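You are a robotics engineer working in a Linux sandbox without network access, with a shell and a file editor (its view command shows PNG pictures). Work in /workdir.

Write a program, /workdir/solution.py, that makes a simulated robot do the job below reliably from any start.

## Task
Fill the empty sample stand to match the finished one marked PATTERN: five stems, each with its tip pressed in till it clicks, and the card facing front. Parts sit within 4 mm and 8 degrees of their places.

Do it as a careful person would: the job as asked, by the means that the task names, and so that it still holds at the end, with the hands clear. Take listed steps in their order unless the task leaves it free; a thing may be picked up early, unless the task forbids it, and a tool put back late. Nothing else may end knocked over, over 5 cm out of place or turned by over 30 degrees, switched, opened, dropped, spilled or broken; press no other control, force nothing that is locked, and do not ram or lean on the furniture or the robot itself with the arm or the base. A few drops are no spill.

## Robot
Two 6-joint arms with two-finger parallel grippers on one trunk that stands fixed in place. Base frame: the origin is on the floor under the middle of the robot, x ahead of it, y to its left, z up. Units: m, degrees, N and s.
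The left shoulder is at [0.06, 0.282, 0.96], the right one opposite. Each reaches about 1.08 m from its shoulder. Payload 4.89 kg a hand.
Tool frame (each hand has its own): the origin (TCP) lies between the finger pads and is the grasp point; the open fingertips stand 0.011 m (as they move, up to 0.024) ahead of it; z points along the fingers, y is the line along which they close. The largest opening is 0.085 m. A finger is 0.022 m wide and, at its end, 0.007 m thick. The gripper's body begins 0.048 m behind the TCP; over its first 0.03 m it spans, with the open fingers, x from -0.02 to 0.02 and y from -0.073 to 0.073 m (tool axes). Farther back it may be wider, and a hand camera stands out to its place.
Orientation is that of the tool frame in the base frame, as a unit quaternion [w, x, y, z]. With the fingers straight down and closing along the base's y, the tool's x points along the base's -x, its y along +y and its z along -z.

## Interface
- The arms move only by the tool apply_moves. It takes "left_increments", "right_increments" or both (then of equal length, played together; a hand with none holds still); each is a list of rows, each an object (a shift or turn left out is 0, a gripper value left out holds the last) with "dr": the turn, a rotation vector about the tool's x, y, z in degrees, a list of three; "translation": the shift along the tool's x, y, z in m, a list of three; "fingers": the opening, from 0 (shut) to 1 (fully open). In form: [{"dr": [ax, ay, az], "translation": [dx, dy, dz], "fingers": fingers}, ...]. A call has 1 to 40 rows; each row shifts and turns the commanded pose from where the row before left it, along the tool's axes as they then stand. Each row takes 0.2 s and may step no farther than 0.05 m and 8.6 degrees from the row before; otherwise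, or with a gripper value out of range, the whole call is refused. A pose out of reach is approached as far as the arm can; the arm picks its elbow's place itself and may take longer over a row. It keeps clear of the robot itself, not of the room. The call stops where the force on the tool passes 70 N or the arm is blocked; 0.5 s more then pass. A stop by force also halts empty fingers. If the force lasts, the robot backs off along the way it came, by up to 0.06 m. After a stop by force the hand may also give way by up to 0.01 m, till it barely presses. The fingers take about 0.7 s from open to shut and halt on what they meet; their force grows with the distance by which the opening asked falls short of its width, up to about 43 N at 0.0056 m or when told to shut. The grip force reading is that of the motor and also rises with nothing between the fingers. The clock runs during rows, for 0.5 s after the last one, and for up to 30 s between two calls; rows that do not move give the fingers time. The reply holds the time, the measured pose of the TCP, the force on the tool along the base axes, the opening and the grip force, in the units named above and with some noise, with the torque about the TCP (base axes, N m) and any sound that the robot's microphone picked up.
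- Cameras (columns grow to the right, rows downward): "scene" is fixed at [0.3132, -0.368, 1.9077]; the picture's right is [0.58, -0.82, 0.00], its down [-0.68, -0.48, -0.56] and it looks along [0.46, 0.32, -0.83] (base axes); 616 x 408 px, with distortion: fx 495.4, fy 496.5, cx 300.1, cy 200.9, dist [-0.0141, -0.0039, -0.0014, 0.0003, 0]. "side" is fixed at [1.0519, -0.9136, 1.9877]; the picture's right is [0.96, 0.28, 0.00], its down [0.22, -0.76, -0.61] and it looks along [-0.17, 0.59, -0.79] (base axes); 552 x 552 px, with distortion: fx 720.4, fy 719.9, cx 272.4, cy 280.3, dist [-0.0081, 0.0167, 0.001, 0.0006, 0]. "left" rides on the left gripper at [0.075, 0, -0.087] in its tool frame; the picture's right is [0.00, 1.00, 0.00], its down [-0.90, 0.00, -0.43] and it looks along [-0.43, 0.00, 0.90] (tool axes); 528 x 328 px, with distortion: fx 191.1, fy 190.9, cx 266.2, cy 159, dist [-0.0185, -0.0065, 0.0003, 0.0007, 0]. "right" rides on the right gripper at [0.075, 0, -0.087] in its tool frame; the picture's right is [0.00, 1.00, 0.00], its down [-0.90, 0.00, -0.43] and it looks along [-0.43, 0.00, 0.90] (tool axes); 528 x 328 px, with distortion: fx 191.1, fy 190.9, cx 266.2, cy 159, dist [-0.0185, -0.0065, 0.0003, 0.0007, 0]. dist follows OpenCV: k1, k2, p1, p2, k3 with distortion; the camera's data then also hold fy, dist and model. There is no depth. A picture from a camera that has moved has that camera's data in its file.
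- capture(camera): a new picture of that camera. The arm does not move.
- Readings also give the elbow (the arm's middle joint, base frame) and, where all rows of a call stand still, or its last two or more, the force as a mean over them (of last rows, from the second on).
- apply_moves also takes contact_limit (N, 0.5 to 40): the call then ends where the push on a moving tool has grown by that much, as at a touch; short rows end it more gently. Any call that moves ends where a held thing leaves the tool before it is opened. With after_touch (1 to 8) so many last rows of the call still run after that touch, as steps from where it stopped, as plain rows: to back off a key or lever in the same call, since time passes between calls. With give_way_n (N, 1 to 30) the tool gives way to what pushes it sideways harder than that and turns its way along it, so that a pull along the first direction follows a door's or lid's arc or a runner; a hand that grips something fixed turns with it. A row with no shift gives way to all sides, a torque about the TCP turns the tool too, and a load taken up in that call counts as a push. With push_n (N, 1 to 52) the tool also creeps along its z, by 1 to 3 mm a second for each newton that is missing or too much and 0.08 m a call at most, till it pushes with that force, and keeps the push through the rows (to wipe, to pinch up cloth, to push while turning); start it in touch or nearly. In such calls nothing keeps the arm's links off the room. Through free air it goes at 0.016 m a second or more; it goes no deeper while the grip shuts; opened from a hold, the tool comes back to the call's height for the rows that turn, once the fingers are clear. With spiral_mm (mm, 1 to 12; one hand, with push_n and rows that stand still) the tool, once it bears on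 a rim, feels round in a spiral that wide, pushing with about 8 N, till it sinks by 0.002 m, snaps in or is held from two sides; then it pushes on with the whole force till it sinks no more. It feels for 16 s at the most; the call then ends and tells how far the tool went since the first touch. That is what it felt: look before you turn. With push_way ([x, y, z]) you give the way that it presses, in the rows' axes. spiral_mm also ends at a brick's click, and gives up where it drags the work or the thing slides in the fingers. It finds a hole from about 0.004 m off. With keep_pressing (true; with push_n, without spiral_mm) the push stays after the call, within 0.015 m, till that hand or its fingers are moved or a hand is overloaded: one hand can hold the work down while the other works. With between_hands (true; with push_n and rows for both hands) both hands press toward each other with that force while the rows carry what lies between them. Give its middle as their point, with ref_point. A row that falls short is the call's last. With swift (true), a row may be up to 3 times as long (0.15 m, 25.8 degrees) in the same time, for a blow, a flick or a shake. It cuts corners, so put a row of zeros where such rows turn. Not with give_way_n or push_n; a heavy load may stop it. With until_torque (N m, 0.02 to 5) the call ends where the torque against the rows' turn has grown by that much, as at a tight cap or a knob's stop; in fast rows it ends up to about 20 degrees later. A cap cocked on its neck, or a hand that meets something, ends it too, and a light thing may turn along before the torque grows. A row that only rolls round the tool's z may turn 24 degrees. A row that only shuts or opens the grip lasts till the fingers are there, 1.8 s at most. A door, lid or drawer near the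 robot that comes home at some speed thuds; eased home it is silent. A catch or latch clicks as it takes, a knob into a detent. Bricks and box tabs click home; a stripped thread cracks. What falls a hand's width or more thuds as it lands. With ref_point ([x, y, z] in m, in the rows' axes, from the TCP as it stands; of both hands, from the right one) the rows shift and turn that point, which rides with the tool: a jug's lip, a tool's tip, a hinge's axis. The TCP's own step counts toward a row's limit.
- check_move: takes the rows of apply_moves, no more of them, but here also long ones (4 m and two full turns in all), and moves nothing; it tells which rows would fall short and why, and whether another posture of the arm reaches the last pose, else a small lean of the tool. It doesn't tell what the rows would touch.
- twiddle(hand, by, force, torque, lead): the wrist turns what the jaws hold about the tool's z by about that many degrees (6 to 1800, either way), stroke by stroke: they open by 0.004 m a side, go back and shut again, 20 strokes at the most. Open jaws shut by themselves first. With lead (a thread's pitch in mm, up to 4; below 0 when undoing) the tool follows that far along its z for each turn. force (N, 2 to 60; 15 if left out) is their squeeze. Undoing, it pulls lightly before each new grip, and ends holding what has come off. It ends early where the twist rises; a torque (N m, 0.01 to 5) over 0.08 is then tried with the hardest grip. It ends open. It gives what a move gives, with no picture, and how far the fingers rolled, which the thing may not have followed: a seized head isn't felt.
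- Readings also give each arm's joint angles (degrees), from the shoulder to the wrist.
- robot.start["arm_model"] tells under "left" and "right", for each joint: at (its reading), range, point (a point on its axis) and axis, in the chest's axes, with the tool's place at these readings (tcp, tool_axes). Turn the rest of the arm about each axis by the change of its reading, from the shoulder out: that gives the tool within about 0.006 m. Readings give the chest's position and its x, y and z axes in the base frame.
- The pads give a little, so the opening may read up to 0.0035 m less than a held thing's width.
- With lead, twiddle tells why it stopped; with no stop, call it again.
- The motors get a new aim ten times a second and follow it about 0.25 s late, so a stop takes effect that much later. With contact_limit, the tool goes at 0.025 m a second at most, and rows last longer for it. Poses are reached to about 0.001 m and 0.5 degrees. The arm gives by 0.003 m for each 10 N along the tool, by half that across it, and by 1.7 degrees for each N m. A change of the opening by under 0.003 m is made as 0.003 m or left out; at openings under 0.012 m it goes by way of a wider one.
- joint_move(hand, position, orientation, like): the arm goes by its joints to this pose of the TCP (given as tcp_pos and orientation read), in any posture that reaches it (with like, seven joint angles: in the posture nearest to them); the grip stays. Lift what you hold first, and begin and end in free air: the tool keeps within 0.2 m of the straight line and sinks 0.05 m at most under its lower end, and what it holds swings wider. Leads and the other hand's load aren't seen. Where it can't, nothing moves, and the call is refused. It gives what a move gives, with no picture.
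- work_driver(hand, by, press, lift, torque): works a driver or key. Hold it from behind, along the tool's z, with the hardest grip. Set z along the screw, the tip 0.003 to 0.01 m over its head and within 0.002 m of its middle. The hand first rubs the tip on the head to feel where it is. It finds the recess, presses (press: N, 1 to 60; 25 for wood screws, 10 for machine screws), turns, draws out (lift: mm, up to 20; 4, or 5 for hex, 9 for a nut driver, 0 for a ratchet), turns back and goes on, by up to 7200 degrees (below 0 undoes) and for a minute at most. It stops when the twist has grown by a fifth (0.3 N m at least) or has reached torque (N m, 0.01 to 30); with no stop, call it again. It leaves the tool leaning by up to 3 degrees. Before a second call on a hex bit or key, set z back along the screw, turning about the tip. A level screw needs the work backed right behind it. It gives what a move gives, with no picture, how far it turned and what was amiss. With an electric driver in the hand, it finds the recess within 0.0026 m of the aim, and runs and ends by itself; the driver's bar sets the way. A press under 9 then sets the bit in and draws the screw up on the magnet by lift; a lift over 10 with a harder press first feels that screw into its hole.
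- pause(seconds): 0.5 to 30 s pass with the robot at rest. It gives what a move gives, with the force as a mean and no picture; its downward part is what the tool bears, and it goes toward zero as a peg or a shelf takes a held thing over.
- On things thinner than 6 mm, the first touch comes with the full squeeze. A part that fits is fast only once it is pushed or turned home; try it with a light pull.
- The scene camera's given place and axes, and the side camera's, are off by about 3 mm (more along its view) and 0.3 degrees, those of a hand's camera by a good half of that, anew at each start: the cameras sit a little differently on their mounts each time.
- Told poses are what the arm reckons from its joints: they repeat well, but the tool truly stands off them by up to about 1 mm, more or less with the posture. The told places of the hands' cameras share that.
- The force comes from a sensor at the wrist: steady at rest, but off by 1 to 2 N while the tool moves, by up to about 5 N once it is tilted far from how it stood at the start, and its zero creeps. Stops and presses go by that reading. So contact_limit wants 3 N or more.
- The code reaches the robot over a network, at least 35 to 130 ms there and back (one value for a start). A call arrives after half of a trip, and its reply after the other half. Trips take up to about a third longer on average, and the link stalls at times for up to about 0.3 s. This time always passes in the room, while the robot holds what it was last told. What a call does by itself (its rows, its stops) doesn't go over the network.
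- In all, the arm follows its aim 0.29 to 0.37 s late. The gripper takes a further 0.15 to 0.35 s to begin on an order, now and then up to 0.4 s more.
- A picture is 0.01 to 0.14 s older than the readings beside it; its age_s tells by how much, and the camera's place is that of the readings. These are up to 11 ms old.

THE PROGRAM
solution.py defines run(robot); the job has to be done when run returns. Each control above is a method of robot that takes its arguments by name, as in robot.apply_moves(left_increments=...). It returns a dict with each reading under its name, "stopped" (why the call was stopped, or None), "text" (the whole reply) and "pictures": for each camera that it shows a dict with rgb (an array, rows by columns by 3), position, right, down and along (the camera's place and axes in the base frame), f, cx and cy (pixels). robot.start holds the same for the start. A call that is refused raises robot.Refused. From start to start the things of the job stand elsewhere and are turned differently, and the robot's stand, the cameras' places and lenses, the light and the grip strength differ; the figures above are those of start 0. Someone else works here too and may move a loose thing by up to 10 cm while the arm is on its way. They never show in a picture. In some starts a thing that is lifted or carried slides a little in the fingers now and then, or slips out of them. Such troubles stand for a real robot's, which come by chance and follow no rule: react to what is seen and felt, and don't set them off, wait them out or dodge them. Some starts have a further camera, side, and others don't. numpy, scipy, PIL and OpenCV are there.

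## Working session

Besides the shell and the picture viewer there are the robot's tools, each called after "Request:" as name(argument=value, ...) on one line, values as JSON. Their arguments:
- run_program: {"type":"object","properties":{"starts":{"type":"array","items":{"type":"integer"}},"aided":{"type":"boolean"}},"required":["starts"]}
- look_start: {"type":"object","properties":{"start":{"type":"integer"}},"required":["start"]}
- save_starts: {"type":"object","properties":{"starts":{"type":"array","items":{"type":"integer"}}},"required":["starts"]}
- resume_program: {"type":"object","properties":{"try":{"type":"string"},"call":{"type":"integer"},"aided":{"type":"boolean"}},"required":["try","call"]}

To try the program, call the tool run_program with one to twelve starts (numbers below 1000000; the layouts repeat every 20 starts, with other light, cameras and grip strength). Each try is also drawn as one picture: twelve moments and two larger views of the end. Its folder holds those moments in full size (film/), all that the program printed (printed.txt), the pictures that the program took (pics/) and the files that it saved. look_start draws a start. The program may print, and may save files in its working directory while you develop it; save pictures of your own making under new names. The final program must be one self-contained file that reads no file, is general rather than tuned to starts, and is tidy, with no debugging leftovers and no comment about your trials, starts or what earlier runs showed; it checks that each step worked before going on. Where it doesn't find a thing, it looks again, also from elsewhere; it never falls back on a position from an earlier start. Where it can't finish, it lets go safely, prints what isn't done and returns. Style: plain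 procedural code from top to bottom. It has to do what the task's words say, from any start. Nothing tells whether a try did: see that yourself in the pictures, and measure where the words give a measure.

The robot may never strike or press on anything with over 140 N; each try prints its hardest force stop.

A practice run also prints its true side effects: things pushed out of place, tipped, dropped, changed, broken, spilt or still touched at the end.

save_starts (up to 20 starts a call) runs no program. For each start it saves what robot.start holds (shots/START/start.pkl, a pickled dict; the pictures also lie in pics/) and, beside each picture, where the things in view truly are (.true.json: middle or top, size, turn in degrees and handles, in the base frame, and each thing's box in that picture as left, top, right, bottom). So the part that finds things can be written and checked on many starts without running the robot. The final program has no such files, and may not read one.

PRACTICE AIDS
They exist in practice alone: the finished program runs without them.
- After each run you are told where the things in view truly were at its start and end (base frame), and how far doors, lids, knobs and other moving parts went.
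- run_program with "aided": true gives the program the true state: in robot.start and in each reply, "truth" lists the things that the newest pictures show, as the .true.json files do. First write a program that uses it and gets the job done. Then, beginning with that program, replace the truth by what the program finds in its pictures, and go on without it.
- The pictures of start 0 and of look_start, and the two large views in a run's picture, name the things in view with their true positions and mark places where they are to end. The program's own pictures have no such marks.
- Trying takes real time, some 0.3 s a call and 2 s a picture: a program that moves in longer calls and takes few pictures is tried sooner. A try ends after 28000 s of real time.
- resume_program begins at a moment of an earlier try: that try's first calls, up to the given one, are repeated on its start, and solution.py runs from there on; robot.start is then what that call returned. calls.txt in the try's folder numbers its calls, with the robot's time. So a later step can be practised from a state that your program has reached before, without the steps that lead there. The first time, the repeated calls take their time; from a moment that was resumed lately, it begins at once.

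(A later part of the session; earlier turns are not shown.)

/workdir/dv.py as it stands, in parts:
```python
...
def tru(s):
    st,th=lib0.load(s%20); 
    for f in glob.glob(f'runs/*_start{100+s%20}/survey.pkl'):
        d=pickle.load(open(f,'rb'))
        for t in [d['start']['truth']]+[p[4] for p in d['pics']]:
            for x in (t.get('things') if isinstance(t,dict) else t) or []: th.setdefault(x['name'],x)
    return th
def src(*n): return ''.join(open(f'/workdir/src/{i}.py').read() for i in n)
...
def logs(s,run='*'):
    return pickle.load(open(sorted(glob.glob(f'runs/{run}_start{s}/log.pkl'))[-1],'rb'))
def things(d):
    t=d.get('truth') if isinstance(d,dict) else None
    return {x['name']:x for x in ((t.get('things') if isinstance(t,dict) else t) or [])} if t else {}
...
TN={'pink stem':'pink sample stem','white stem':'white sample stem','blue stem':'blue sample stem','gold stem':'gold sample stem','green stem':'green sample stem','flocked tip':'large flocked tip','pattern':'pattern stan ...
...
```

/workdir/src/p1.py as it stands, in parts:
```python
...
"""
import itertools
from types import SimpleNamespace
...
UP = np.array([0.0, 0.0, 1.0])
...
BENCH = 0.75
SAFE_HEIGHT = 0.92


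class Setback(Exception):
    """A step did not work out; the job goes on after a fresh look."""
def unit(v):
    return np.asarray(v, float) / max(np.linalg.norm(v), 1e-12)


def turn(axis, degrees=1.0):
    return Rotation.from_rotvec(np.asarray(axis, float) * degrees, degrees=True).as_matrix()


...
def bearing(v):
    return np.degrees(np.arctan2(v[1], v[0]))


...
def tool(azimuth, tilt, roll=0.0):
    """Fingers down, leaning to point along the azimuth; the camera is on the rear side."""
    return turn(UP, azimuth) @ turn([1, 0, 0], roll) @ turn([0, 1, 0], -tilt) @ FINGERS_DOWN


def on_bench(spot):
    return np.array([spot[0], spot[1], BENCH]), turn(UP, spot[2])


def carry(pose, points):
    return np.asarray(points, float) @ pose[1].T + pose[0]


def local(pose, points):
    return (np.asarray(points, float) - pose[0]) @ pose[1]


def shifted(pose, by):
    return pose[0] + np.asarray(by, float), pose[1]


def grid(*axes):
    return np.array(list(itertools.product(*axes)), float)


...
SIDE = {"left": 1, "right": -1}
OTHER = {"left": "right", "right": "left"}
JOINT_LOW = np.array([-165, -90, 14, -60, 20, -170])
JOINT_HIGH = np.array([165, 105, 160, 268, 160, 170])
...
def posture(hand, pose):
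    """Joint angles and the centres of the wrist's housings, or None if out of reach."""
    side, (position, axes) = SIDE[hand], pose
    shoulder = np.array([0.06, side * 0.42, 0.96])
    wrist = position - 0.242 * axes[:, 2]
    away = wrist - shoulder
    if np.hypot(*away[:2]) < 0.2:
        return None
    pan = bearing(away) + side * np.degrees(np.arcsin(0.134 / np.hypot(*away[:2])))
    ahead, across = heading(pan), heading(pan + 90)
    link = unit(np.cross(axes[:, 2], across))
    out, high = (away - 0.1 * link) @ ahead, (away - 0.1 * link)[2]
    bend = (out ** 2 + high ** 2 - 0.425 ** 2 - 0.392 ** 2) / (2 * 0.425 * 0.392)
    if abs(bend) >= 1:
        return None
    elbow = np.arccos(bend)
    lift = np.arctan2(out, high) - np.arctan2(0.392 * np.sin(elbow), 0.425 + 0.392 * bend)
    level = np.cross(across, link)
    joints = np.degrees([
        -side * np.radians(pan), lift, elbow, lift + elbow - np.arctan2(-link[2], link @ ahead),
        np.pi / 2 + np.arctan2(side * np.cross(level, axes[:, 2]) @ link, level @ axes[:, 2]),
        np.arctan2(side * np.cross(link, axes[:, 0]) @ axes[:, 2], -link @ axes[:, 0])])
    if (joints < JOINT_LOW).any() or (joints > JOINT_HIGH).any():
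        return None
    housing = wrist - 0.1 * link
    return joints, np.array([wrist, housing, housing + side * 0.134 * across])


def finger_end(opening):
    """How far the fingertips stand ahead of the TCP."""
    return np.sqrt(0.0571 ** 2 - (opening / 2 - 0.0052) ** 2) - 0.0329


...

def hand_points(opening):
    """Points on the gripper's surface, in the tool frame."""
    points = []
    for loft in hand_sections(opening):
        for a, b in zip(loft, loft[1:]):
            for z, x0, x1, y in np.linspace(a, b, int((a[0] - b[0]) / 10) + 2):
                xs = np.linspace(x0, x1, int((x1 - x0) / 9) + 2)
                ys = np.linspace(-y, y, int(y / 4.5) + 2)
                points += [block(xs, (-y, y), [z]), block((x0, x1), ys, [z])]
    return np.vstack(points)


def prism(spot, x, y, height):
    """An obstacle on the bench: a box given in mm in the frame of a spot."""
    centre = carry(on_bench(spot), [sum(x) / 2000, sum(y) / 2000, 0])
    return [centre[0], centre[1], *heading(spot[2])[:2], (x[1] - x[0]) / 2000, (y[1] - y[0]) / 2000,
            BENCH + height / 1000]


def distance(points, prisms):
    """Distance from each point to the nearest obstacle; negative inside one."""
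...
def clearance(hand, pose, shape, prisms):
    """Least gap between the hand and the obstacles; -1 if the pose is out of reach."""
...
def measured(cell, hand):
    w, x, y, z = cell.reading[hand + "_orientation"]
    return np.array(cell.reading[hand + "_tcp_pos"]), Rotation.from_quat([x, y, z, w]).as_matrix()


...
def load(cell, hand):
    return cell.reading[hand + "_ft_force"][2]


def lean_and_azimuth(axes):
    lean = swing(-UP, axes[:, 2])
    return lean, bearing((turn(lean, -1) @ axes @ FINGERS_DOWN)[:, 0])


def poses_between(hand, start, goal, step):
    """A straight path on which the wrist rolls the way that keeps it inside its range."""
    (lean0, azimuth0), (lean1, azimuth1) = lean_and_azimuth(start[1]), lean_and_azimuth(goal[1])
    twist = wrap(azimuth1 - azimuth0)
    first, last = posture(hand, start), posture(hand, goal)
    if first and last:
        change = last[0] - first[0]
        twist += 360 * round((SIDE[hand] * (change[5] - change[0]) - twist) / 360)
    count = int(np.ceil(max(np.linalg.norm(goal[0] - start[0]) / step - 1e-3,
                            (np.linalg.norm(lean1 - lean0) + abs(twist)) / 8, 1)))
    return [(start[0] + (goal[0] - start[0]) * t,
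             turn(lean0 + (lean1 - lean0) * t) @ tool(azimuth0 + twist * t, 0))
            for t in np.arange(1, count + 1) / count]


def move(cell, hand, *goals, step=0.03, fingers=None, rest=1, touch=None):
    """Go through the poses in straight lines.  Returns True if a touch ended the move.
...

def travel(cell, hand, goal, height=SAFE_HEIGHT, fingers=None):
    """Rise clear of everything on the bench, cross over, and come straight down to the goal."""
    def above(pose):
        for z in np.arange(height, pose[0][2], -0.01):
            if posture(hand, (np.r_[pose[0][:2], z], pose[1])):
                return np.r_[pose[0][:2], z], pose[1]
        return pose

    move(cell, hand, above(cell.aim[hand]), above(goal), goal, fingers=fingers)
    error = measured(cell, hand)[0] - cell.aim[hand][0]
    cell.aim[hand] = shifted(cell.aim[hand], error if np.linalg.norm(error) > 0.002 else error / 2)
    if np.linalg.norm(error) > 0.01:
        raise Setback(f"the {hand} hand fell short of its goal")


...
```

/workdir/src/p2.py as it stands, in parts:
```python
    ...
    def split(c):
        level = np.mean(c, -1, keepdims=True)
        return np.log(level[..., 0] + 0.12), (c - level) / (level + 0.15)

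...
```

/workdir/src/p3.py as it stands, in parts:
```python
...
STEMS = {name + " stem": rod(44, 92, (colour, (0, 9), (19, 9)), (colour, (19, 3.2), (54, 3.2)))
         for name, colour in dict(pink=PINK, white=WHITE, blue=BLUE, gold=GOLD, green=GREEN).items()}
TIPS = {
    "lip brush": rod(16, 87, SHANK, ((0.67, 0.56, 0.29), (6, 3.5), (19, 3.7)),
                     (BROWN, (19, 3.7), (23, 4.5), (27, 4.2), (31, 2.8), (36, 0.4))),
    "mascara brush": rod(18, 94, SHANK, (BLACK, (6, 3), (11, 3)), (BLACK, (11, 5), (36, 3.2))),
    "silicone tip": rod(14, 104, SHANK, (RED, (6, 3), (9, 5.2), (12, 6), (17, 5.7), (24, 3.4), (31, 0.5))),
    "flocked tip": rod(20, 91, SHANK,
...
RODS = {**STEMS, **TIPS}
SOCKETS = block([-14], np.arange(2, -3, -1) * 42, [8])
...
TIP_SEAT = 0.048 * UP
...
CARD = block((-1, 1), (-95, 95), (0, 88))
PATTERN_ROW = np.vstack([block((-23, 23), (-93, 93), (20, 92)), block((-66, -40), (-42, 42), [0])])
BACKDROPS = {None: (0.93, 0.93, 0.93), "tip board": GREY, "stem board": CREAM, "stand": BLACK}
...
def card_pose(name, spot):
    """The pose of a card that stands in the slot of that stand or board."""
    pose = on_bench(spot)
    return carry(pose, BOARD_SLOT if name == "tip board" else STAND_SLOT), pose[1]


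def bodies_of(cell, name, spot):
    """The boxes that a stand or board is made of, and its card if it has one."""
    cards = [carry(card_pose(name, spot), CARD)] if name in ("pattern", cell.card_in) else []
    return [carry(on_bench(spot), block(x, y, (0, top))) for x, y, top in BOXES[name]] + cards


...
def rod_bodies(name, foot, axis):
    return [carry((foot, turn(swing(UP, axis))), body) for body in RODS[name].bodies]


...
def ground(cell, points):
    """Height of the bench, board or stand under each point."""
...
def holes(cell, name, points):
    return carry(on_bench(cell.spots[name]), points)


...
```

View /workdir/start0/pics/000_scene.png

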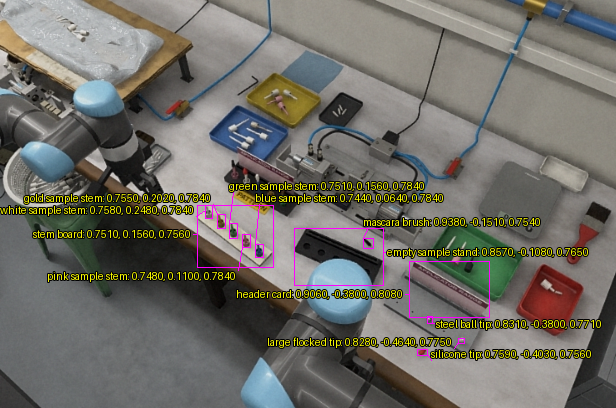

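View /workdir/start0/pics/000_side.png

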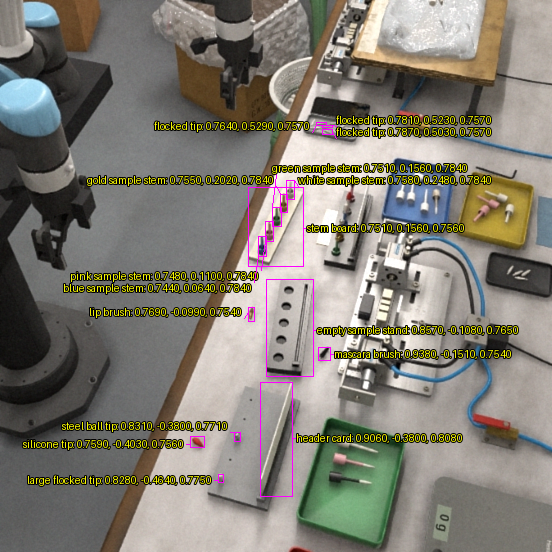

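```bash
cd /workdir && cp -r src src_old1 && python3 - <<'E'
import re
s=open('src/p1.py').read()
s=s.replace("SAFE_HEIGHT = 0.92\n","SKYLINE = 0.875\n")
s=s.replace('''def shifted(pose, by):''','''def compose(outer, inner):
    return carry(outer, inner[0]), outer[1] @ inner[1]


def inverse(pose):
    return -pose[0] @ pose[1], pose[1].T


def shifted(pose, by):''')
s=s.replace('''    side, (position, axes) = SIDE[hand], pose
    shoulder = np.array([0.06, side * 0.42, 0.96])
    wrist = position - 0.242 * axes[:, 2]
    away = wrist - shoulder
''','''    side, (position, axes) = SIDE[hand], pose
    wrist = position - 0.242 * axes[:, 2]
    away = wrist - SHOULDER[hand]
''')
s=s.replace('''JOINT_LOW =''','''SHOULDER = {hand: np.array([0.06, side * 0.42, 0.96]) for hand, side in SIDE.items()}
JOINT_LOW =''')
s=s.replace('''def finger_end(opening):''','''def within_reach(hand, pose):
    """The pose, drawn in toward the shoulder as far as it takes to reach it."""
    inward = unit((SHOULDER[hand] - pose[0]) * [1, 1, 0])
    nearer = (shifted(pose, back * inward) for back in np.arange(0, 0.25, 0.005))
    return next((trial for trial in nearer if posture(hand, trial)), pose)


def finger_end(opening):''')
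s=s.replace('''def hand_points(opening):''','''@functools.lru_cache(None)
def hand_points(opening):''').replace("import itertools","import functools\nimport itertools")
i=s.index('def travel(')
s=s[:i]+'''def travel(cell, hand, goal, fingers=None):
    """Rise clear of everything on the bench, cross over, and come straight down to the goal."""
    start, shape = cell.aim[hand], hand_points(0)
    if cell.held and cell.held.hand == hand:
        shape = np.vstack([shape, carry(cell.held.grip, np.vstack(SHAPES[cell.held.name]))])
    hang = max(-(shape @ axes[2]).min() for _, axes in [start, *poses_between(hand, start, goal, 1)])
    up, over = (shifted(pose, max(SKYLINE + hang - pose[0][2], 0) * UP) for pose in (start, goal))
    path = [pose for a, b in ((start, up), (up, over), (over, goal)) for pose in poses_between(hand, a, b, 0.03)]
    move(cell, hand, *(within_reach(hand, pose) for pose in path), step=0.045, fingers=fingers)
    error = measured(cell, hand)[0] - cell.aim[hand][0]
    cell.aim[hand] = shifted(cell.aim[hand], error if np.linalg.norm(error) > 0.002 else error / 2)
    if np.linalg.norm(cell.aim[hand][0] - goal[0]) > 0.01:
        raise Setback(f"the {hand} hand fell short of its goal")


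def park(cell, hand):
    goal = np.array([0.45, SIDE[hand] * 0.5, 1.0]), tool(0, 0)
    if np.linalg.norm(cell.aim[hand][0] - goal[0]) > 0.01:
        travel(cell, hand, goal)

'''
s=s.replace("(np.linalg.norm(lean1 - lean0) + abs(twist)) / 8, 1)))","(np.linalg.norm(lean1 - lean0) + abs(twist)) / 8 - 1e-3, 1)))")
open('src/p1.py','w').write(s)
s=open('src/p3.py').read()
s=s.replace('''PATTERN_ROW =''','''SHAPES = {"card": [CARD], **{name: part.bodies for name, part in RODS.items()}}
PATTERN_ROW =''')
open('src/p3.py','w').write(s+"\n\n" if not s.endswith("\n\n") else s)
E
cat > src/p4.py <<'E'

# ---------------------------------------------------------------- planning

HOVER_OPENING = 0.05
WATCH_OPENING = 0.02
FROM_ABOVE = [(azimuth, tilt, slant, reach) for reach in (0.15, 0.18, 0.22) for tilt, slant in
              ((0, 10), (-20, 20), (20, 0), (-35, 20), (35, -5)) for azimuth in (0, 45, -45, 90, -90, 140, -140)]


def bounding(spot, body):
    """The prism round a body, square to a spot."""
    points = local(on_bench(spot), body) * 1000
    low, high = points.min(0), points.max(0)
    return prism(spot, (low[0], high[0]), (low[1], high[1]), high[2])


def obstacles(cell, skip=(), level=BENCH):
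    """Whatever stands higher than a level, with fences for the fixtures round the work area."""
    front, back, right, left = cell.area
    prisms = [prism((back, 0, 0), (0, 500), (-900, 900), 50), prism((back, 0, 0), (35, 500), (-900, 900), 110),
              prism((front, left, 0), (0, 500), (60, 500), 50), prism((front, right, 0), (0, 500), (-500, -60), 50),
              prism(cell.spots["pattern"], (-23, -5), (-93, 93), 98)]
    for name, spot in cell.spots.items():
        count = 3 if name == "pattern" or "card" not in skip else 2
        prisms += [bounding(spot, body) for body in bodies_of(cell, name, spot)[:count]]
    for name, found in cell.parts.items():
        if name not in skip:
            prisms += [bounding((*found.foot[:2], bearing(found.axis)), body)
                       for body in rod_bodies(name, found.foot, found.axis)]
    return [box for box in prisms if box[-1] > level + 0.001]


def hands_for(point):
    return sorted(SIDE, key=lambda hand: -SIDE[hand] * (point[1] - 0.03))


def arm_points(hand, pose, width):
    """Points on the gripper and round the wrist."""
    ball = 0.06 * grid(*[(-1, 0, 1)] * 3) / np.sqrt(2)
    return np.vstack([carry(pose, hand_points(width)), *(centre + ball for centre in posture(hand, pose)[1])])


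def viewpoint(cell, hand, target, options, skip=(), other_arm=None):
    """The first of the options (azimuth, tilt, slant, distance) that gives a free view of a target.

    The line of sight leans by tilt + slant from the vertical."""
    prisms = obstacles(cell, skip)
    for azimuth, tilt, slant, reach in options:
        axes = tool(azimuth, tilt)
        sight = axes @ turn([0, 1, 0], -slant) @ UP
        pose = target - reach * sight - axes @ cell.mounts[hand][0], axes
        if (posture(hand, pose) and distance(target - np.outer(np.arange(0.03, reach, 0.005), sight), prisms).min() > 0.006
                and clearance(hand, pose, hand_points(WATCH_OPENING), prisms) > 0.015
                and (not other_arm or other_arm.query(arm_points(hand, pose, WATCH_OPENING), distance_upper_bound=0.03)[0].min() > 0.02)):
            return pose
    return None


def lies(found):
    return found.axis[2] < 0.8


def standing_grips(cell, name, hand):
    found, part = cell.parts[name], RODS[name]
    centre = found.foot + part.grip * UP
    room = centre[2] - ground(cell, centre[None])[0] - 0.0015
    for tilt in (40, 45, 34, 50, 25) if name in TIPS else (38, 45, 30, 52, 20, 10):
        sin, cos = np.sin(np.radians(tilt)), np.cos(np.radians(tilt))
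        between_pads = [max(0.011 - (room - 0.005 * cos) / sin, -0.002), 0, 0.019]
        for azimuth in (0, 15, -15, 30, -30, 45, -45, 60, -60, 80, -80):
            azimuth = SIDE[hand] * -azimuth
            pose = centre - tool(azimuth, tilt) @ between_pads, tool(azimuth, tilt)
            yield pose, compose(inverse(pose), (found.foot, turn(UP, azimuth))), 0.024


def lying_grips(cell, name, tilts, skews, flips=(1,)):
    """Grips with the corners of the pads on the ground, right under the part."""
    found, part = cell.parts[name], RODS[name]
    centre, facing = found.foot + part.grip * found.axis, bearing(found.axis)
    for skew, tilt, flip in itertools.product(skews, tilts, flips):
        if abs(skew) > 20:
            centre = found.foot + part.length / 2 * found.axis
        width = round(0.022 + part.length * abs(np.sin(np.radians(skew))) * (abs(skew) > 20), 3)
        azimuth = facing + 90 - 90 * flip
        corner = [0.011 * np.clip(flip * tilt / 10, -1, 1), 0, finger_end(width)]
        floor = np.r_[centre[:2], found.level + 0.001]
        pose, square = ((floor - axes @ corner, axes) for axes in (tool(azimuth + skew, flip * tilt), tool(azimuth, flip * tilt)))
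        yield pose, compose(inverse(square), (found.foot, turn(UP, azimuth) @ turn([0, 1, 0], flip * part.lie))), width


def card_grips(cell, hand):
    card = card_pose(cell.card_in, cell.spots[cell.card_in])
    for tilt, along in ((0, 0), (15, 0), (25, 0.02), (35, 0.02), (35, 0.05), (45, 0.05)):
        for flip in (1, -1):
            axes = tool(cell.spots[cell.card_in][2] - flip * SIDE[hand] * 90, flip * tilt)
            pose = carry(card, [0, SIDE[hand] * along, 0.078]) - axes @ [0, 0, 0.012], axes
            yield pose, compose(inverse(pose), card), 0.02


def goal_of(cell, name):
    """The pose in which a thing is to end."""
    if name == "card":
        return card_pose("stand", cell.spots["stand"])
    socket = holes(cell, "stand", SOCKETS[cell.sockets[name]])
    return socket + TIP_SEAT * (name in TIPS), turn(UP, cell.spots["stand"][2])


def stem_for(cell, tip):
    return next(name for name in STEMS if cell.sockets[name] == cell.sockets[tip])


def depth_of(name):
    """How far a thing goes in."""
    return 0.006 if name in TIPS else 0.012


def plan_put(cell, name, hand, grip):
    """The thing's final pose, turned to suit the hand, and the pose from which the other hand watches."""
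    foot, axes = goal_of(cell, name)
    yaw, side = cell.spots["stand"][2], SIDE[hand]
    skip = (name, stem_for(cell, name)) if name in TIPS else (name,)
    prisms = obstacles(cell, skip)
    for turned in (0,) if name == "card" else (45, 35, 55, 25, 15, 0, -15):
        goal = foot, turn(UP, -side * turned) @ axes
        pose = compose(goal, inverse(grip))
        if clearance(hand, pose, hand_points(0.022), prisms) < (0.002 if name == "card" else 0.004):
            continue
        other_arm = cKDTree(np.vstack([arm_points(hand, shifted(pose, rise * UP), 0.022) for rise in (0, 0.03)]))
        if name == "card":
            options = [(yaw + side * off, 45, 10, reach) for reach in (0.2, 0.24, 0.28) for off in (0, 20, 35)]
        else:
            slopes = (70, 62, 55) if name in TIPS else (50, 58, 65)
            options = [(yaw + side * (apart - turned), slope - slant, slant, reach)
                       for reach in (0.14, 0.17, 0.2, 0.24) for slope in slopes for apart in (100, 85, 70)
                       for slant in (0, 12) if apart - turned <= 70]
        target = foot + (0.1 if name == "card" else depth_of(name)) * UP
        view = viewpoint(cell, OTHER[hand], target, options, skip, other_arm)
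        if view:
            return goal, view
    return None


def plan_pick(cell, name, hands=None):
    """A hand, its pose, the thing's pose in it and the opening, such that the thing can go straight in."""
    found = cell.parts.get(name)
    prisms = obstacles(cell, (name,), found.level if found else BENCH)
    for hand in hands or hands_for(found.foot if found else cell.spots[cell.card_in]):
        if name == "card":
            grips = card_grips(cell, hand)
        elif lies(found):
            grips = lying_grips(cell, name, np.array([44, 40, 48, 36, 52]) - RODS[name].lie, (0, 6, -6, 12, -12))
        else:
            grips = standing_grips(cell, name, hand)
        hopeless = []
        for pose, grip, width in grips:
            if any(np.allclose(grip[1], axes) for axes in hopeless) or clearance(hand, pose, hand_points(width), prisms) < 0.004:
                continue
            if plan_put(cell, name, hand, grip):
                return SimpleNamespace(hand=hand, pose=pose, grip=grip, width=width)
            hopeless.append(grip[1])
    return None


def plan_rescue(cell, name, hands=None):
    """Any grip, as upright as may be, with which an awkwardly lying part can be moved elsewhere."""
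    found = cell.parts[name]
    prisms = obstacles(cell, (name,), found.level)
    for margin in (0.004, 0.001):
        for hand in hands or hands_for(found.foot):
            for pose, grip, width in lying_grips(cell, name, (0, 15, -15, 30, -30, 45, -45), (0, 15, -15, 30, -30, 45, -45, 90, 75, -75), (1, -1)):
                if clearance(hand, pose, hand_points(width), prisms) > margin:
                    return SimpleNamespace(hand=hand, pose=pose, grip=grip, width=width)
    return None
E
cat > t11.py <<'E'
from dv import *
import time,sys
exec(src('p1','p2','p3','p4'))
np.set_printoptions(precision=3,suppress=True,linewidth=200)
SP=pickle.load(open('v/spots.pkl','rb'))
def mk(s):
    T=tru(s)
    if s>=110:
        for n,k,d in logs(s,'015'):
            for a,b in things(d).items(): T.setdefault(a,b)
    st=lib0.load(s%20)[0]
    cell=SimpleNamespace(spots=SP[s],card_in='tip board',parts={},held=None,reading=st,mounts={})
    for h in SIDE:
        pose=measured(cell,h); raw=st['pictures'][h]
        cell.mounts[h]=local(pose,raw['position']),np.array([raw['right'],raw['down'],raw['along']])@pose[1]
    back=round((cell.spots['tip board'][0]+0.04-0.006+0.012)/0.05)*0.05+0.006
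    cell.area=(back-0.206,back+0.067,cell.spots['tip board'][1]-0.25,cell.spots['pattern'][1]+0.2)
    for n in RODS:
        x=T[TN.get(n,n)]; a=turn(UP,x['yaw']+90)@turn([0,1,0],x['tilt'])@UP
        if x['tilt']<20: a=UP
        cell.parts[n]=SimpleNamespace(foot=np.array(x['centre'])-a*RODS[n].length/2,axis=a,level=BENCH)
        cell.parts[n].level=ground(cell,cell.parts[n].foot[None])[0]
    cell.sockets={**dict(zip(STEMS,range(5))),**dict(zip(['mascara brush','silicone tip','flocked tip','steel ball tip','lip brush'],range(5)))}
    return cell
def desc(pose):
    l,a=lean_and_azimuth(pose[1]); t=-(turn(UP,-a)@l)[1]
    return '%d/%d'%(round(a),round(t))
if __name__=='__main__':
  for s in range(100,120):
    cell=mk(s); t=time.time(); out=[]
    for n in [*STEMS,*sorted(TIPS,key=cell.sockets.get),'card']:
        p=plan_pick(cell,n)
        if p:
            g,v=plan_put(cell,n,p.hand,p.grip)
            eye=carry(v,cell.mounts[OTHER[p.hand]][0])
            if n not in STEMS or n[0] in 'pg' and n!='gold stem': out.append('%s %s %s>%s o%s/%d'%(n[:2],p.hand[0],desc(p.pose),desc(compose(g,inverse(p.grip))),desc(v),1000*np.linalg.norm(eye-g[0])))
        else:
            r=plan_rescue(cell,n) if n!='card' and lies(cell.parts[n]) else None
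            out.append('%s ****%s'%(n[:2],' rescue '+r.hand[0]+desc(r.pose)+' %.3f'%r.width if r else ' NONE'))
        if n!='card': cell.parts[n]=SimpleNamespace(foot=goal_of(cell,n)[0],axis=UP,level=0.77)
    print(s,*out,round(time.time()-t,1),sep='|')
E
python3 t11.py
```

```text
100|pi l 0/38>-37/38 o63/58/246|gr l 0/45>-7/45 o78/65/245|ma **** rescue r-133/-30 0.022|si r 76/-56>53/48 o-47/70/202|fl r 0/40>53/40 o-47/70/242|st r 0/40>53/40 o-47/70/242|li r -94/-43>53/44 o-47/70/202|ca r 90/15>98/15 o-27/45/347|5.8
101|pi l 0/38>-56/38 o44/58/246|gr l 0/45>-16/45 o69/65/245|ma **** NONE|si **** rescue r-27/0 0.022|fl r 0/40>44/40 o-56/70/242|st r 0/40>44/40 o-56/70/242|li r -66/-39>44/48 o-56/70/202|ca r 89/25>89/25 o-21/45/308|4.9
102|pi l 0/38>-40/38 o60/58/246|gr l 0/45>-10/45 o75/65/245|ma r -59/-50>50/44 o-50/70/202|si r 0/40>50/40 o-50/70/242|fl r 0/40>50/40 o-50/70/242|st r 0/40>50/40 o-50/70/242|li **** rescue r12/0 0.022|ca r 90/15>95/15 o-15/45/347|5.7
103|pi l 0/38>-44/38 o56/58/246|gr l 0/45>-14/45 o71/65/245|ma r -80/-46>46/48 o-54/70/202|si r -33/-60>46/44 o-54/70/202|fl r 0/40>46/40 o-54/70/242|st r 0/40>46/40 o-54/70/242|li **** rescue l5/0 0.022|ca r 94/0>91/0 o-34/45/347|4.3
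104|pi l 0/38>-48/38 o52/58/246|gr l 0/45>-18/45 o67/65/245|ma **** NONE|si **** rescue r40/0 0.022|fl r 0/40>42/40 o-58/70/242|st r 0/40>42/40 o-58/70/242|li r -69/-43>42/44 o-58/70/202|ca r 90/25>87/25 o-23/45/308|5.3
105|pi l 0/38>-41/38 o59/58/246|gr l 0/45>-11/45 o74/65/245|ma **** rescue r-8/0 0.022|si r -141/-60>49/44 o-51/70/202|fl r 0/40>49/40 o-51/70/242|st r 0/40>49/40 o-51/70/242|li r -151/-43>49/44 o-51/70/202|ca r 90/15>94/15 o-31/45/347|4.2
106|pi l 0/38>-52/38 o48/58/246|gr l 0/45>-22/45 o63/65/245|ma r -59/-46>38/48 o-62/70/202|si r 0/40>38/40 o-62/70/242|fl r 0/40>38/40 o-62/70/242|st r 0/40>38/40 o-62/70/242|li r -156/-43>38/44 o-62/70/202|ca r 90/15>83/15 o-27/45/347|5.8
107|pi l 0/38>-45/38 o55/58/246|gr l 0/45>-15/45 o70/65/245|ma **** rescue r-86/-15 0.040|si **** rescue r-35/0 0.022|fl r 0/40>45/40 o-55/70/242|st r 0/40>45/40 o-55/70/242|li r 2/-39>45/48 o-55/70/202|ca r 90/0>90/0 o-35/45/347|4.3
108|pi l 0/38>-40/38 o60/58/246|gr l 0/45>-10/45 o75/65/245|ma **** rescue r8/-15 0.057|si r 15/40>50/40 o-50/70/242|fl r 0/40>50/40 o-50/70/242|st r 0/40>50/40 o-50/70/242|li **** NONE|ca r 91/15>95/15 o-15/45/347|5.9
109|pi l 0/38>-38/38 o62/58/246|gr l 0/45>-8/45 o77/65/245|ma r -138/-50>52/44 o-48/70/202|si r 131/-56>52/48 o-48/70/202|fl r -66/-47>52/44 o-48/70/202|st r 0/40>52/40 o-48/70/242|li r -56/-43>52/44 o-48/70/202|ca r 90/15>97/15 o-13/45/347|5.1
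110|pi l 0/38>-42/38 o58/58/246|gr l 0/45>-12/45 o73/65/245|ma **** rescue r-33/0 0.022|si **** rescue r84/0 0.022|fl r 0/40>48/40 o-52/70/242|st r 0/40>48/40 o-52/70/242|li **** rescue r94/0 0.022|ca r 94/15>93/15 o-17/45/347|5.1
111|pi l 0/38>-31/38 o69/58/246|gr l 0/52>-1/52 o84/50/247|ma **** rescue r-47/0 0.022|si r 15/40>59/40 o-41/70/242|fl r 0/40>59/40 o-41/70/242|st r 0/40>59/40 o-41/70/242|li r -24/-39>39/48 o-46/70/242|ca **** NONE|6.4
112|pi l 0/38>-53/38 o47/58/246|gr l 0/45>-23/45 o62/65/245|ma l -157/-50>-53/44 o47/70/202|si r 15/40>37/40 o-63/70/242|fl r 0/40>37/40 o-63/70/242|st r 0/40>37/40 o-63/70/242|li **** rescue r-37/0 0.022|ca r 97/0>82/0 o-43/45/347|5.5
113|pi l 0/38>-34/38 o66/58/246|gr l 0/52>-4/52 o81/50/247|ma r -116/-50>56/44 o-44/70/202|si r -39/-60>56/44 o-44/70/202|fl r 0/40>56/40 o-44/70/242|st r 0/40>56/40 o-44/70/242|li r 50/-35>46/52 o-54/70/202|ca r 90/15>101/15 o-24/45/347|6.7
114|pi l 0/38>-33/38 o67/58/246|gr l 0/52>-3/52 o82/50/247|ma r -150/-50>57/44 o-43/70/202|si r 71/-56>57/48 o-43/70/202|fl r 0/40>57/40 o-43/70/242|st r 0/40>57/40 o-43/70/242|li **** rescue r-30/0 0.022|ca r 81/45>102/45 o12/45/270|5.9
115|pi l 0/38>-55/38 o45/58/246|gr l 0/52>-25/52 o60/50/247|ma r -106/-50>35/44 o-65/70/202|si r 178/-56>35/48 o-65/70/202|fl r 0/40>35/40 o-65/70/242|st r 0/40>35/40 o-65/70/242|li r -64/-43>35/44 o-65/70/202|ca r 90/0>80/0 o-45/45/347|6.5
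116|pi l 0/38>-27/38 o73/58/246|gr l 0/52>3/52 o88/50/247|ma r -101/-50>63/44 o-37/70/202|si r 177/-56>63/48 o-37/70/202|fl r 0/40>63/40 o-37/70/242|st r 0/40>63/40 o-37/70/242|li r 178/-43>63/44 o-37/70/202|ca r 90/15>108/15 o-17/45/347|8.4
117|pi l 0/38>-32/38 o68/58/246|gr r 0/38>58/38 o-42/58/246|ma l -60/-42>-32/52 o68/70/202|si **** rescue r94/45 0.053|fl r 0/40>58/40 o-42/70/242|st r 0/40>58/40 o-42/70/242|li r -61/-43>58/44 o-42/70/202|ca r 93/25>103/25 o-7/45/308|8.7
118|pi l 0/38>-59/38 o41/58/246|gr l 0/52>-29/52 o56/50/247|ma **** NONE|si **** rescue r0/0 0.022|fl r 0/40>31/40 o-69/70/242|st r 0/40>31/40 o-69/70/242|li **** rescue r62/15 0.022|ca r 90/0>76/0 o-49/45/347|8.2
119|pi l 0/38>-51/38 o49/58/246|gr l 0/45>-21/45 o64/65/245|ma **** rescue r-53/0 0.022|si r 0/40>39/40 o-61/70/242|fl r 0/40>39/40 o-61/70/242|st r 0/40>39/40 o-61/70/242|li **** rescue r-6/0 0.058|ca r 89/0>84/0 o-41/45/347|4.9
```

```bash
cd /workdir && python3 - <<'E'
s=open('src/p4.py').read()
a=s.index('FROM_ABOVE ='); b=s.index('def bounding')
s=s[:a]+'''FROM_ABOVE = [((azimuth, slope), (azimuth, tilt), reach) for reach in (0.15, 0.18, 0.22)
              for slope, tilt in ((10, 0), (0, -20), (20, 20), (-15, -35), (30, 35))
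              for azimuth in (0, 45, -45, 90, -90, 140, -140)]


'''+s[b:]
s=s.replace('''    """The first of the options (azimuth, tilt, slant, distance) that gives a free view of a target.

    The line of sight leans by tilt + slant from the vertical."""
    prisms = obstacles(cell, skip)
    for azimuth, tilt, slant, reach in options:
        axes = tool(azimuth, tilt)
        sight = axes @ turn([0, 1, 0], -slant) @ UP
''','''    """The hand's pose for the first of the options that gives a free view of a target.

    An option is the line of sight and the way of the fingers, each (azimuth, tilt), and the distance."""
    prisms = obstacles(cell, skip)
    for line, fingers, reach in options:
        sight, axes = tool(*line)[:, 2], tool(*fingers)
''')
s=s.replace('''            options = [(yaw + side * off, 45, 10, reach) for reach in (0.2, 0.24, 0.28) for off in (0, 20, 35)]
        else:
            slopes = (70, 62, 55) if name in TIPS else (50, 58, 65)
            options = [(yaw + side * (apart - turned), slope - slant, slant, reach)
                       for reach in (0.14, 0.17, 0.2, 0.24) for slope in slopes for apart in (100, 85, 70)
                       for slant in (0, 12) if apart - turned <= 70]
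        target = foot + (0.1 if name == "card" else depth_of(name)) * UP
''','''            options = [((yaw, 50), (yaw, 50), reach) for reach in (0.2, 0.23, 0.26, 0.3)]
        else:
            slopes = (70, 62) if name in TIPS else (55, 62)
            options = [((yaw + side * (apart - turned), slope), (yaw + side * (apart - turned - aside), slope - slant), reach)
                       for reach in (0.13, 0.15, 0.18, 0.22) for slope in slopes for apart in (100, 85, 70)
                       for aside, slant in ((25, 5), (38, 5), (30, 15)) if apart - turned <= 70]
        target = foot + (0.04 if name == "card" else depth_of(name)) * UP
''')
s=s.replace("(35, 0.05), (45, 0.05))","(35, 0.05), (45, 0.05), (50, 0.075), (60, 0.08))")
open('src/p4.py','w').write(s)
s=open('t11.py').read()
s=s.replace("""        if n!='card': cell.parts[n]""","""        if n=='card': cell.card_in='stand'
        elif not p and not r and n not in later: later.append(n); order.append(n)
        else: cell.parts[n]""").replace("for n in [*STEMS,*sorted(TIPS,key=cell.sockets.get),'card']:","order=[*STEMS,*sorted(TIPS,key=cell.sockets.get),'card']; later=[]\n    for n in order:")
s=s.replace("if n not in STEMS or n[0] in 'pg' and n!='gold stem':","if n[:2] in 'pi gr ma fl li ca'.split():").replace("'%s %s %s>%s o%s/%d'%(n[:2],p.hand[0],desc(p.pose),desc(compose(g,inverse(p.grip))),desc(v),1000*np.linalg.norm(eye-g[0]))","'%s %s %s o%s/%d'%(n[:2],p.hand[0],desc(compose(g,inverse(p.grip))),desc(v),1000*np.linalg.norm(eye-g[0]))")
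open('t11.py','w').write(s)
E
python3 t11.py
```

```text
100|pi l -37/38 o25/57/185|gr l -7/38 o40/50/227|ma **** rescue r-133/-30 0.022|fl r 53/40 o-22/65/182|li r 53/44 o-9/65/152|ca **** NONE|3.8
101|pi l -56/38 o6/57/185|gr l -16/38 o31/50/227|ma **** NONE|si **** rescue r-27/0 0.022|fl r 44/40 o-31/65/182|li r 44/48 o-31/65/152|ca **** NONE|ma **** rescue r3/15 0.047|3.3
102|pi l -40/38 o22/57/185|gr l -10/38 o37/50/227|ma r 50/44 o-12/65/152|fl r 50/40 o-25/65/182|li **** rescue r12/0 0.022|ca **** NONE|3.6
103|pi l -44/38 o18/57/185|gr l -14/38 o33/50/227|ma r 46/48 o-29/65/152|fl r 46/40 o-29/65/182|li **** rescue l5/0 0.022|ca **** NONE|2.8
104|pi l -48/38 o14/57/185|gr l -18/38 o29/50/227|ma **** NONE|si **** rescue r40/0 0.022|fl r 42/40 o-33/65/182|li r 42/44 o-20/65/152|ca **** NONE|ma **** NONE|4.0
105|pi l -41/38 o21/57/185|gr l -11/38 o36/50/227|ma **** rescue r-8/0 0.022|fl r 49/40 o-26/65/182|li r 49/44 o-13/65/152|ca **** NONE|2.6
106|pi l -52/38 o10/57/185|gr l -22/38 o25/50/227|ma r 38/48 o-37/65/152|fl r 38/40 o-37/65/182|li r 38/44 o-24/65/152|ca **** NONE|3.5
107|pi l -45/38 o17/57/185|gr l -15/38 o32/50/227|ma **** rescue r-86/-15 0.040|si **** rescue r-35/0 0.022|fl r 45/40 o-30/65/182|li r 45/48 o-30/65/152|ca **** NONE|3.2
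108|pi l -40/38 o22/57/185|gr l -10/38 o37/50/227|ma **** rescue r8/-15 0.057|fl r 50/40 o-25/65/182|li **** NONE|ca **** NONE|li **** rescue r-13/0 0.022|4.2
109|pi l -38/38 o24/57/185|gr l -8/38 o39/50/227|ma r 52/44 o-10/65/152|fl r 52/44 o-10/65/152|li r 52/44 o-10/65/152|ca **** NONE|2.5
110|pi l -42/38 o20/57/185|gr l -12/38 o35/50/227|ma **** rescue r-33/0 0.022|si **** rescue r84/0 0.022|fl r 48/40 o-27/65/182|li **** rescue r94/0 0.022|ca **** NONE|2.7
111|pi l -31/38 o31/57/185|gr l -1/38 o46/50/227|ma **** rescue r-47/0 0.022|fl r 59/40 o-16/65/182|li r 39/48 o-21/65/182|ca **** NONE|2.6
112|pi l -53/38 o9/57/185|gr l -23/38 o24/50/227|ma l -53/44 o9/65/152|fl r 37/40 o-38/65/182|li **** rescue r-37/0 0.022|ca **** NONE|3.2
113|pi l -34/38 o28/57/185|gr l -4/38 o43/50/227|ma r 56/44 o-6/65/152|fl r 56/40 o-19/65/182|li r 46/52 o-16/57/132|ca **** NONE|2.7
114|pi l -33/38 o29/57/185|gr l -3/38 o44/50/227|ma r 57/44 o-5/65/152|fl r 57/40 o-18/65/182|li **** rescue r-30/0 0.022|ca **** NONE|3.2
115|pi l -55/38 o7/57/185|gr l -25/38 o22/50/227|ma r 35/44 o-27/65/152|fl r 35/40 o-40/65/182|li r 35/44 o-27/65/152|ca **** NONE|3.1
116|pi l -27/38 o35/57/185|gr l 3/38 o50/50/227|ma r 63/44 o1/65/152|fl r 63/40 o-12/65/182|li r 63/44 o1/65/152|ca **** NONE|3.1
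117|pi l -32/38 o30/57/185|gr l -2/38 o30/57/225|ma l -32/52 o43/65/152|si **** rescue r94/45 0.053|fl r 58/40 o-17/65/182|li r 58/44 o-4/65/152|ca **** NONE|3.1
118|pi l -59/38 o3/57/185|gr l -29/38 o18/50/227|ma **** NONE|si **** rescue r0/0 0.022|fl r 31/40 o-44/65/182|li l -29/36 o31/65/222|ca **** NONE|ma **** rescue r2/30 0.057|3.7
119|pi l -51/38 o11/57/185|gr l -21/38 o26/50/227|ma **** rescue r-53/0 0.022|fl r 39/40 o-36/65/182|li **** rescue r-6/0 0.058|ca **** NONE|3.2
```

```bash
cd /workdir && python3 - <<'E'
s=open('src/p4.py').read()
s=s.replace('''[((yaw, 50), (yaw, 50), reach) for reach in (0.2, 0.23, 0.26, 0.3)]''','''[((yaw + side * off, 50), (yaw + side * (off - 20), 45), reach)
                       for reach in (0.2, 0.23, 0.26, 0.3) for off in (10, 25, 40)]''')
open('src/p4.py','w').write(s)
E
python3 t11.py | sed 's/.*|ca /ca /'; cat > t12.py <<'E'
from t11 import *
cell=mk(104); f=cell.parts['mascara brush']; print(f, cell.area, cell.spots)
cell.card_in='stand'
prisms=obstacles(cell,('mascara brush',))
L=[]
for pose,grip,w in lying_grips(cell,'mascara brush',(0,15,-15,30,-30,45,-45),(0,15,-15,30,-30,45,-45,90,75,-75),(1,-1)):
    L.append((round(clearance('right',pose,hand_points(w),prisms),4),desc(pose),w))
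print(sorted(L)[::-1][:10])
E
python3 t12.py
```

```text
ca r 98/15 o3/45/287|3.1
ca r 89/25 o-21/45/227|ma **** rescue r3/15 0.047|2.8
ca r 95/0 o-15/45/327|3.2
ca r 91/0 o-19/45/327|2.4
ca r 87/25 o-23/45/227|ma **** NONE|4.0
ca r 94/0 o-16/45/327|2.8
ca r 83/15 o-12/45/287|2.9
ca r 90/0 o-5/45/327|2.3
ca r 95/15 o0/45/287|li **** rescue r-13/0 0.022|4.2
ca r 97/0 o-13/45/327|3.4
ca r 93/0 o-17/45/327|2.5
ca l 104/-50 o19/45/227|2.2
ca r 82/0 o-13/45/327|3.1
ca r 101/15 o6/45/287|2.9
ca r 102/45 o7/45/227|3.0
ca r 80/0 o-15/45/327|2.9
ca r 108/15 o13/45/287|3.2
ca r 103/25 o-7/45/227|3.1
ca r 76/0 o-19/45/327|ma **** rescue r2/30 0.057|4.2
ca r 84/0 o-11/45/327|3.2
namespace(foot=array([ 0.93 , -0.102,  0.755]), axis=array([ 0.035, -0.997, -0.07 ]), level=np.float64(0.75)) (0.7000000000000001, 0.9730000000000001, np.float64(-0.4798708415788806), np.float64(0.5111647403946381)) {'pattern': array([ 0.914,  0.311, -3.563]), 'stand': array([ 0.875,  0.029, -3.013]), 'tip board': array([ 0.866, -0.23 , -0.113]), 'stem board': array([ 0.772,  0.298, -1.326])}
[(np.float64(0.0009), '2/15', np.float64(0.058)), (np.float64(-0.0008), '17/15', np.float64(0.057)), (np.float64(-0.0025), '77/15', np.float64(0.022)), (np.float64(-0.0025), '17/30', np.float64(0.057)), (np.float64(-0.0025), '-103/-15', np.float64(0.022)), (np.float64(-0.0026), '47/30', np.float64(0.047)), (np.float64(-0.0026), '2/30', np.float64(0.058)), (np.float64(-0.0026), '-133/-30', np.float64(0.047)), (np.float64(-0.0032), '77/30', np.float64(0.022)), (np.float64(-0.0032), '-103/-30', np.float64(0.022))]
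```

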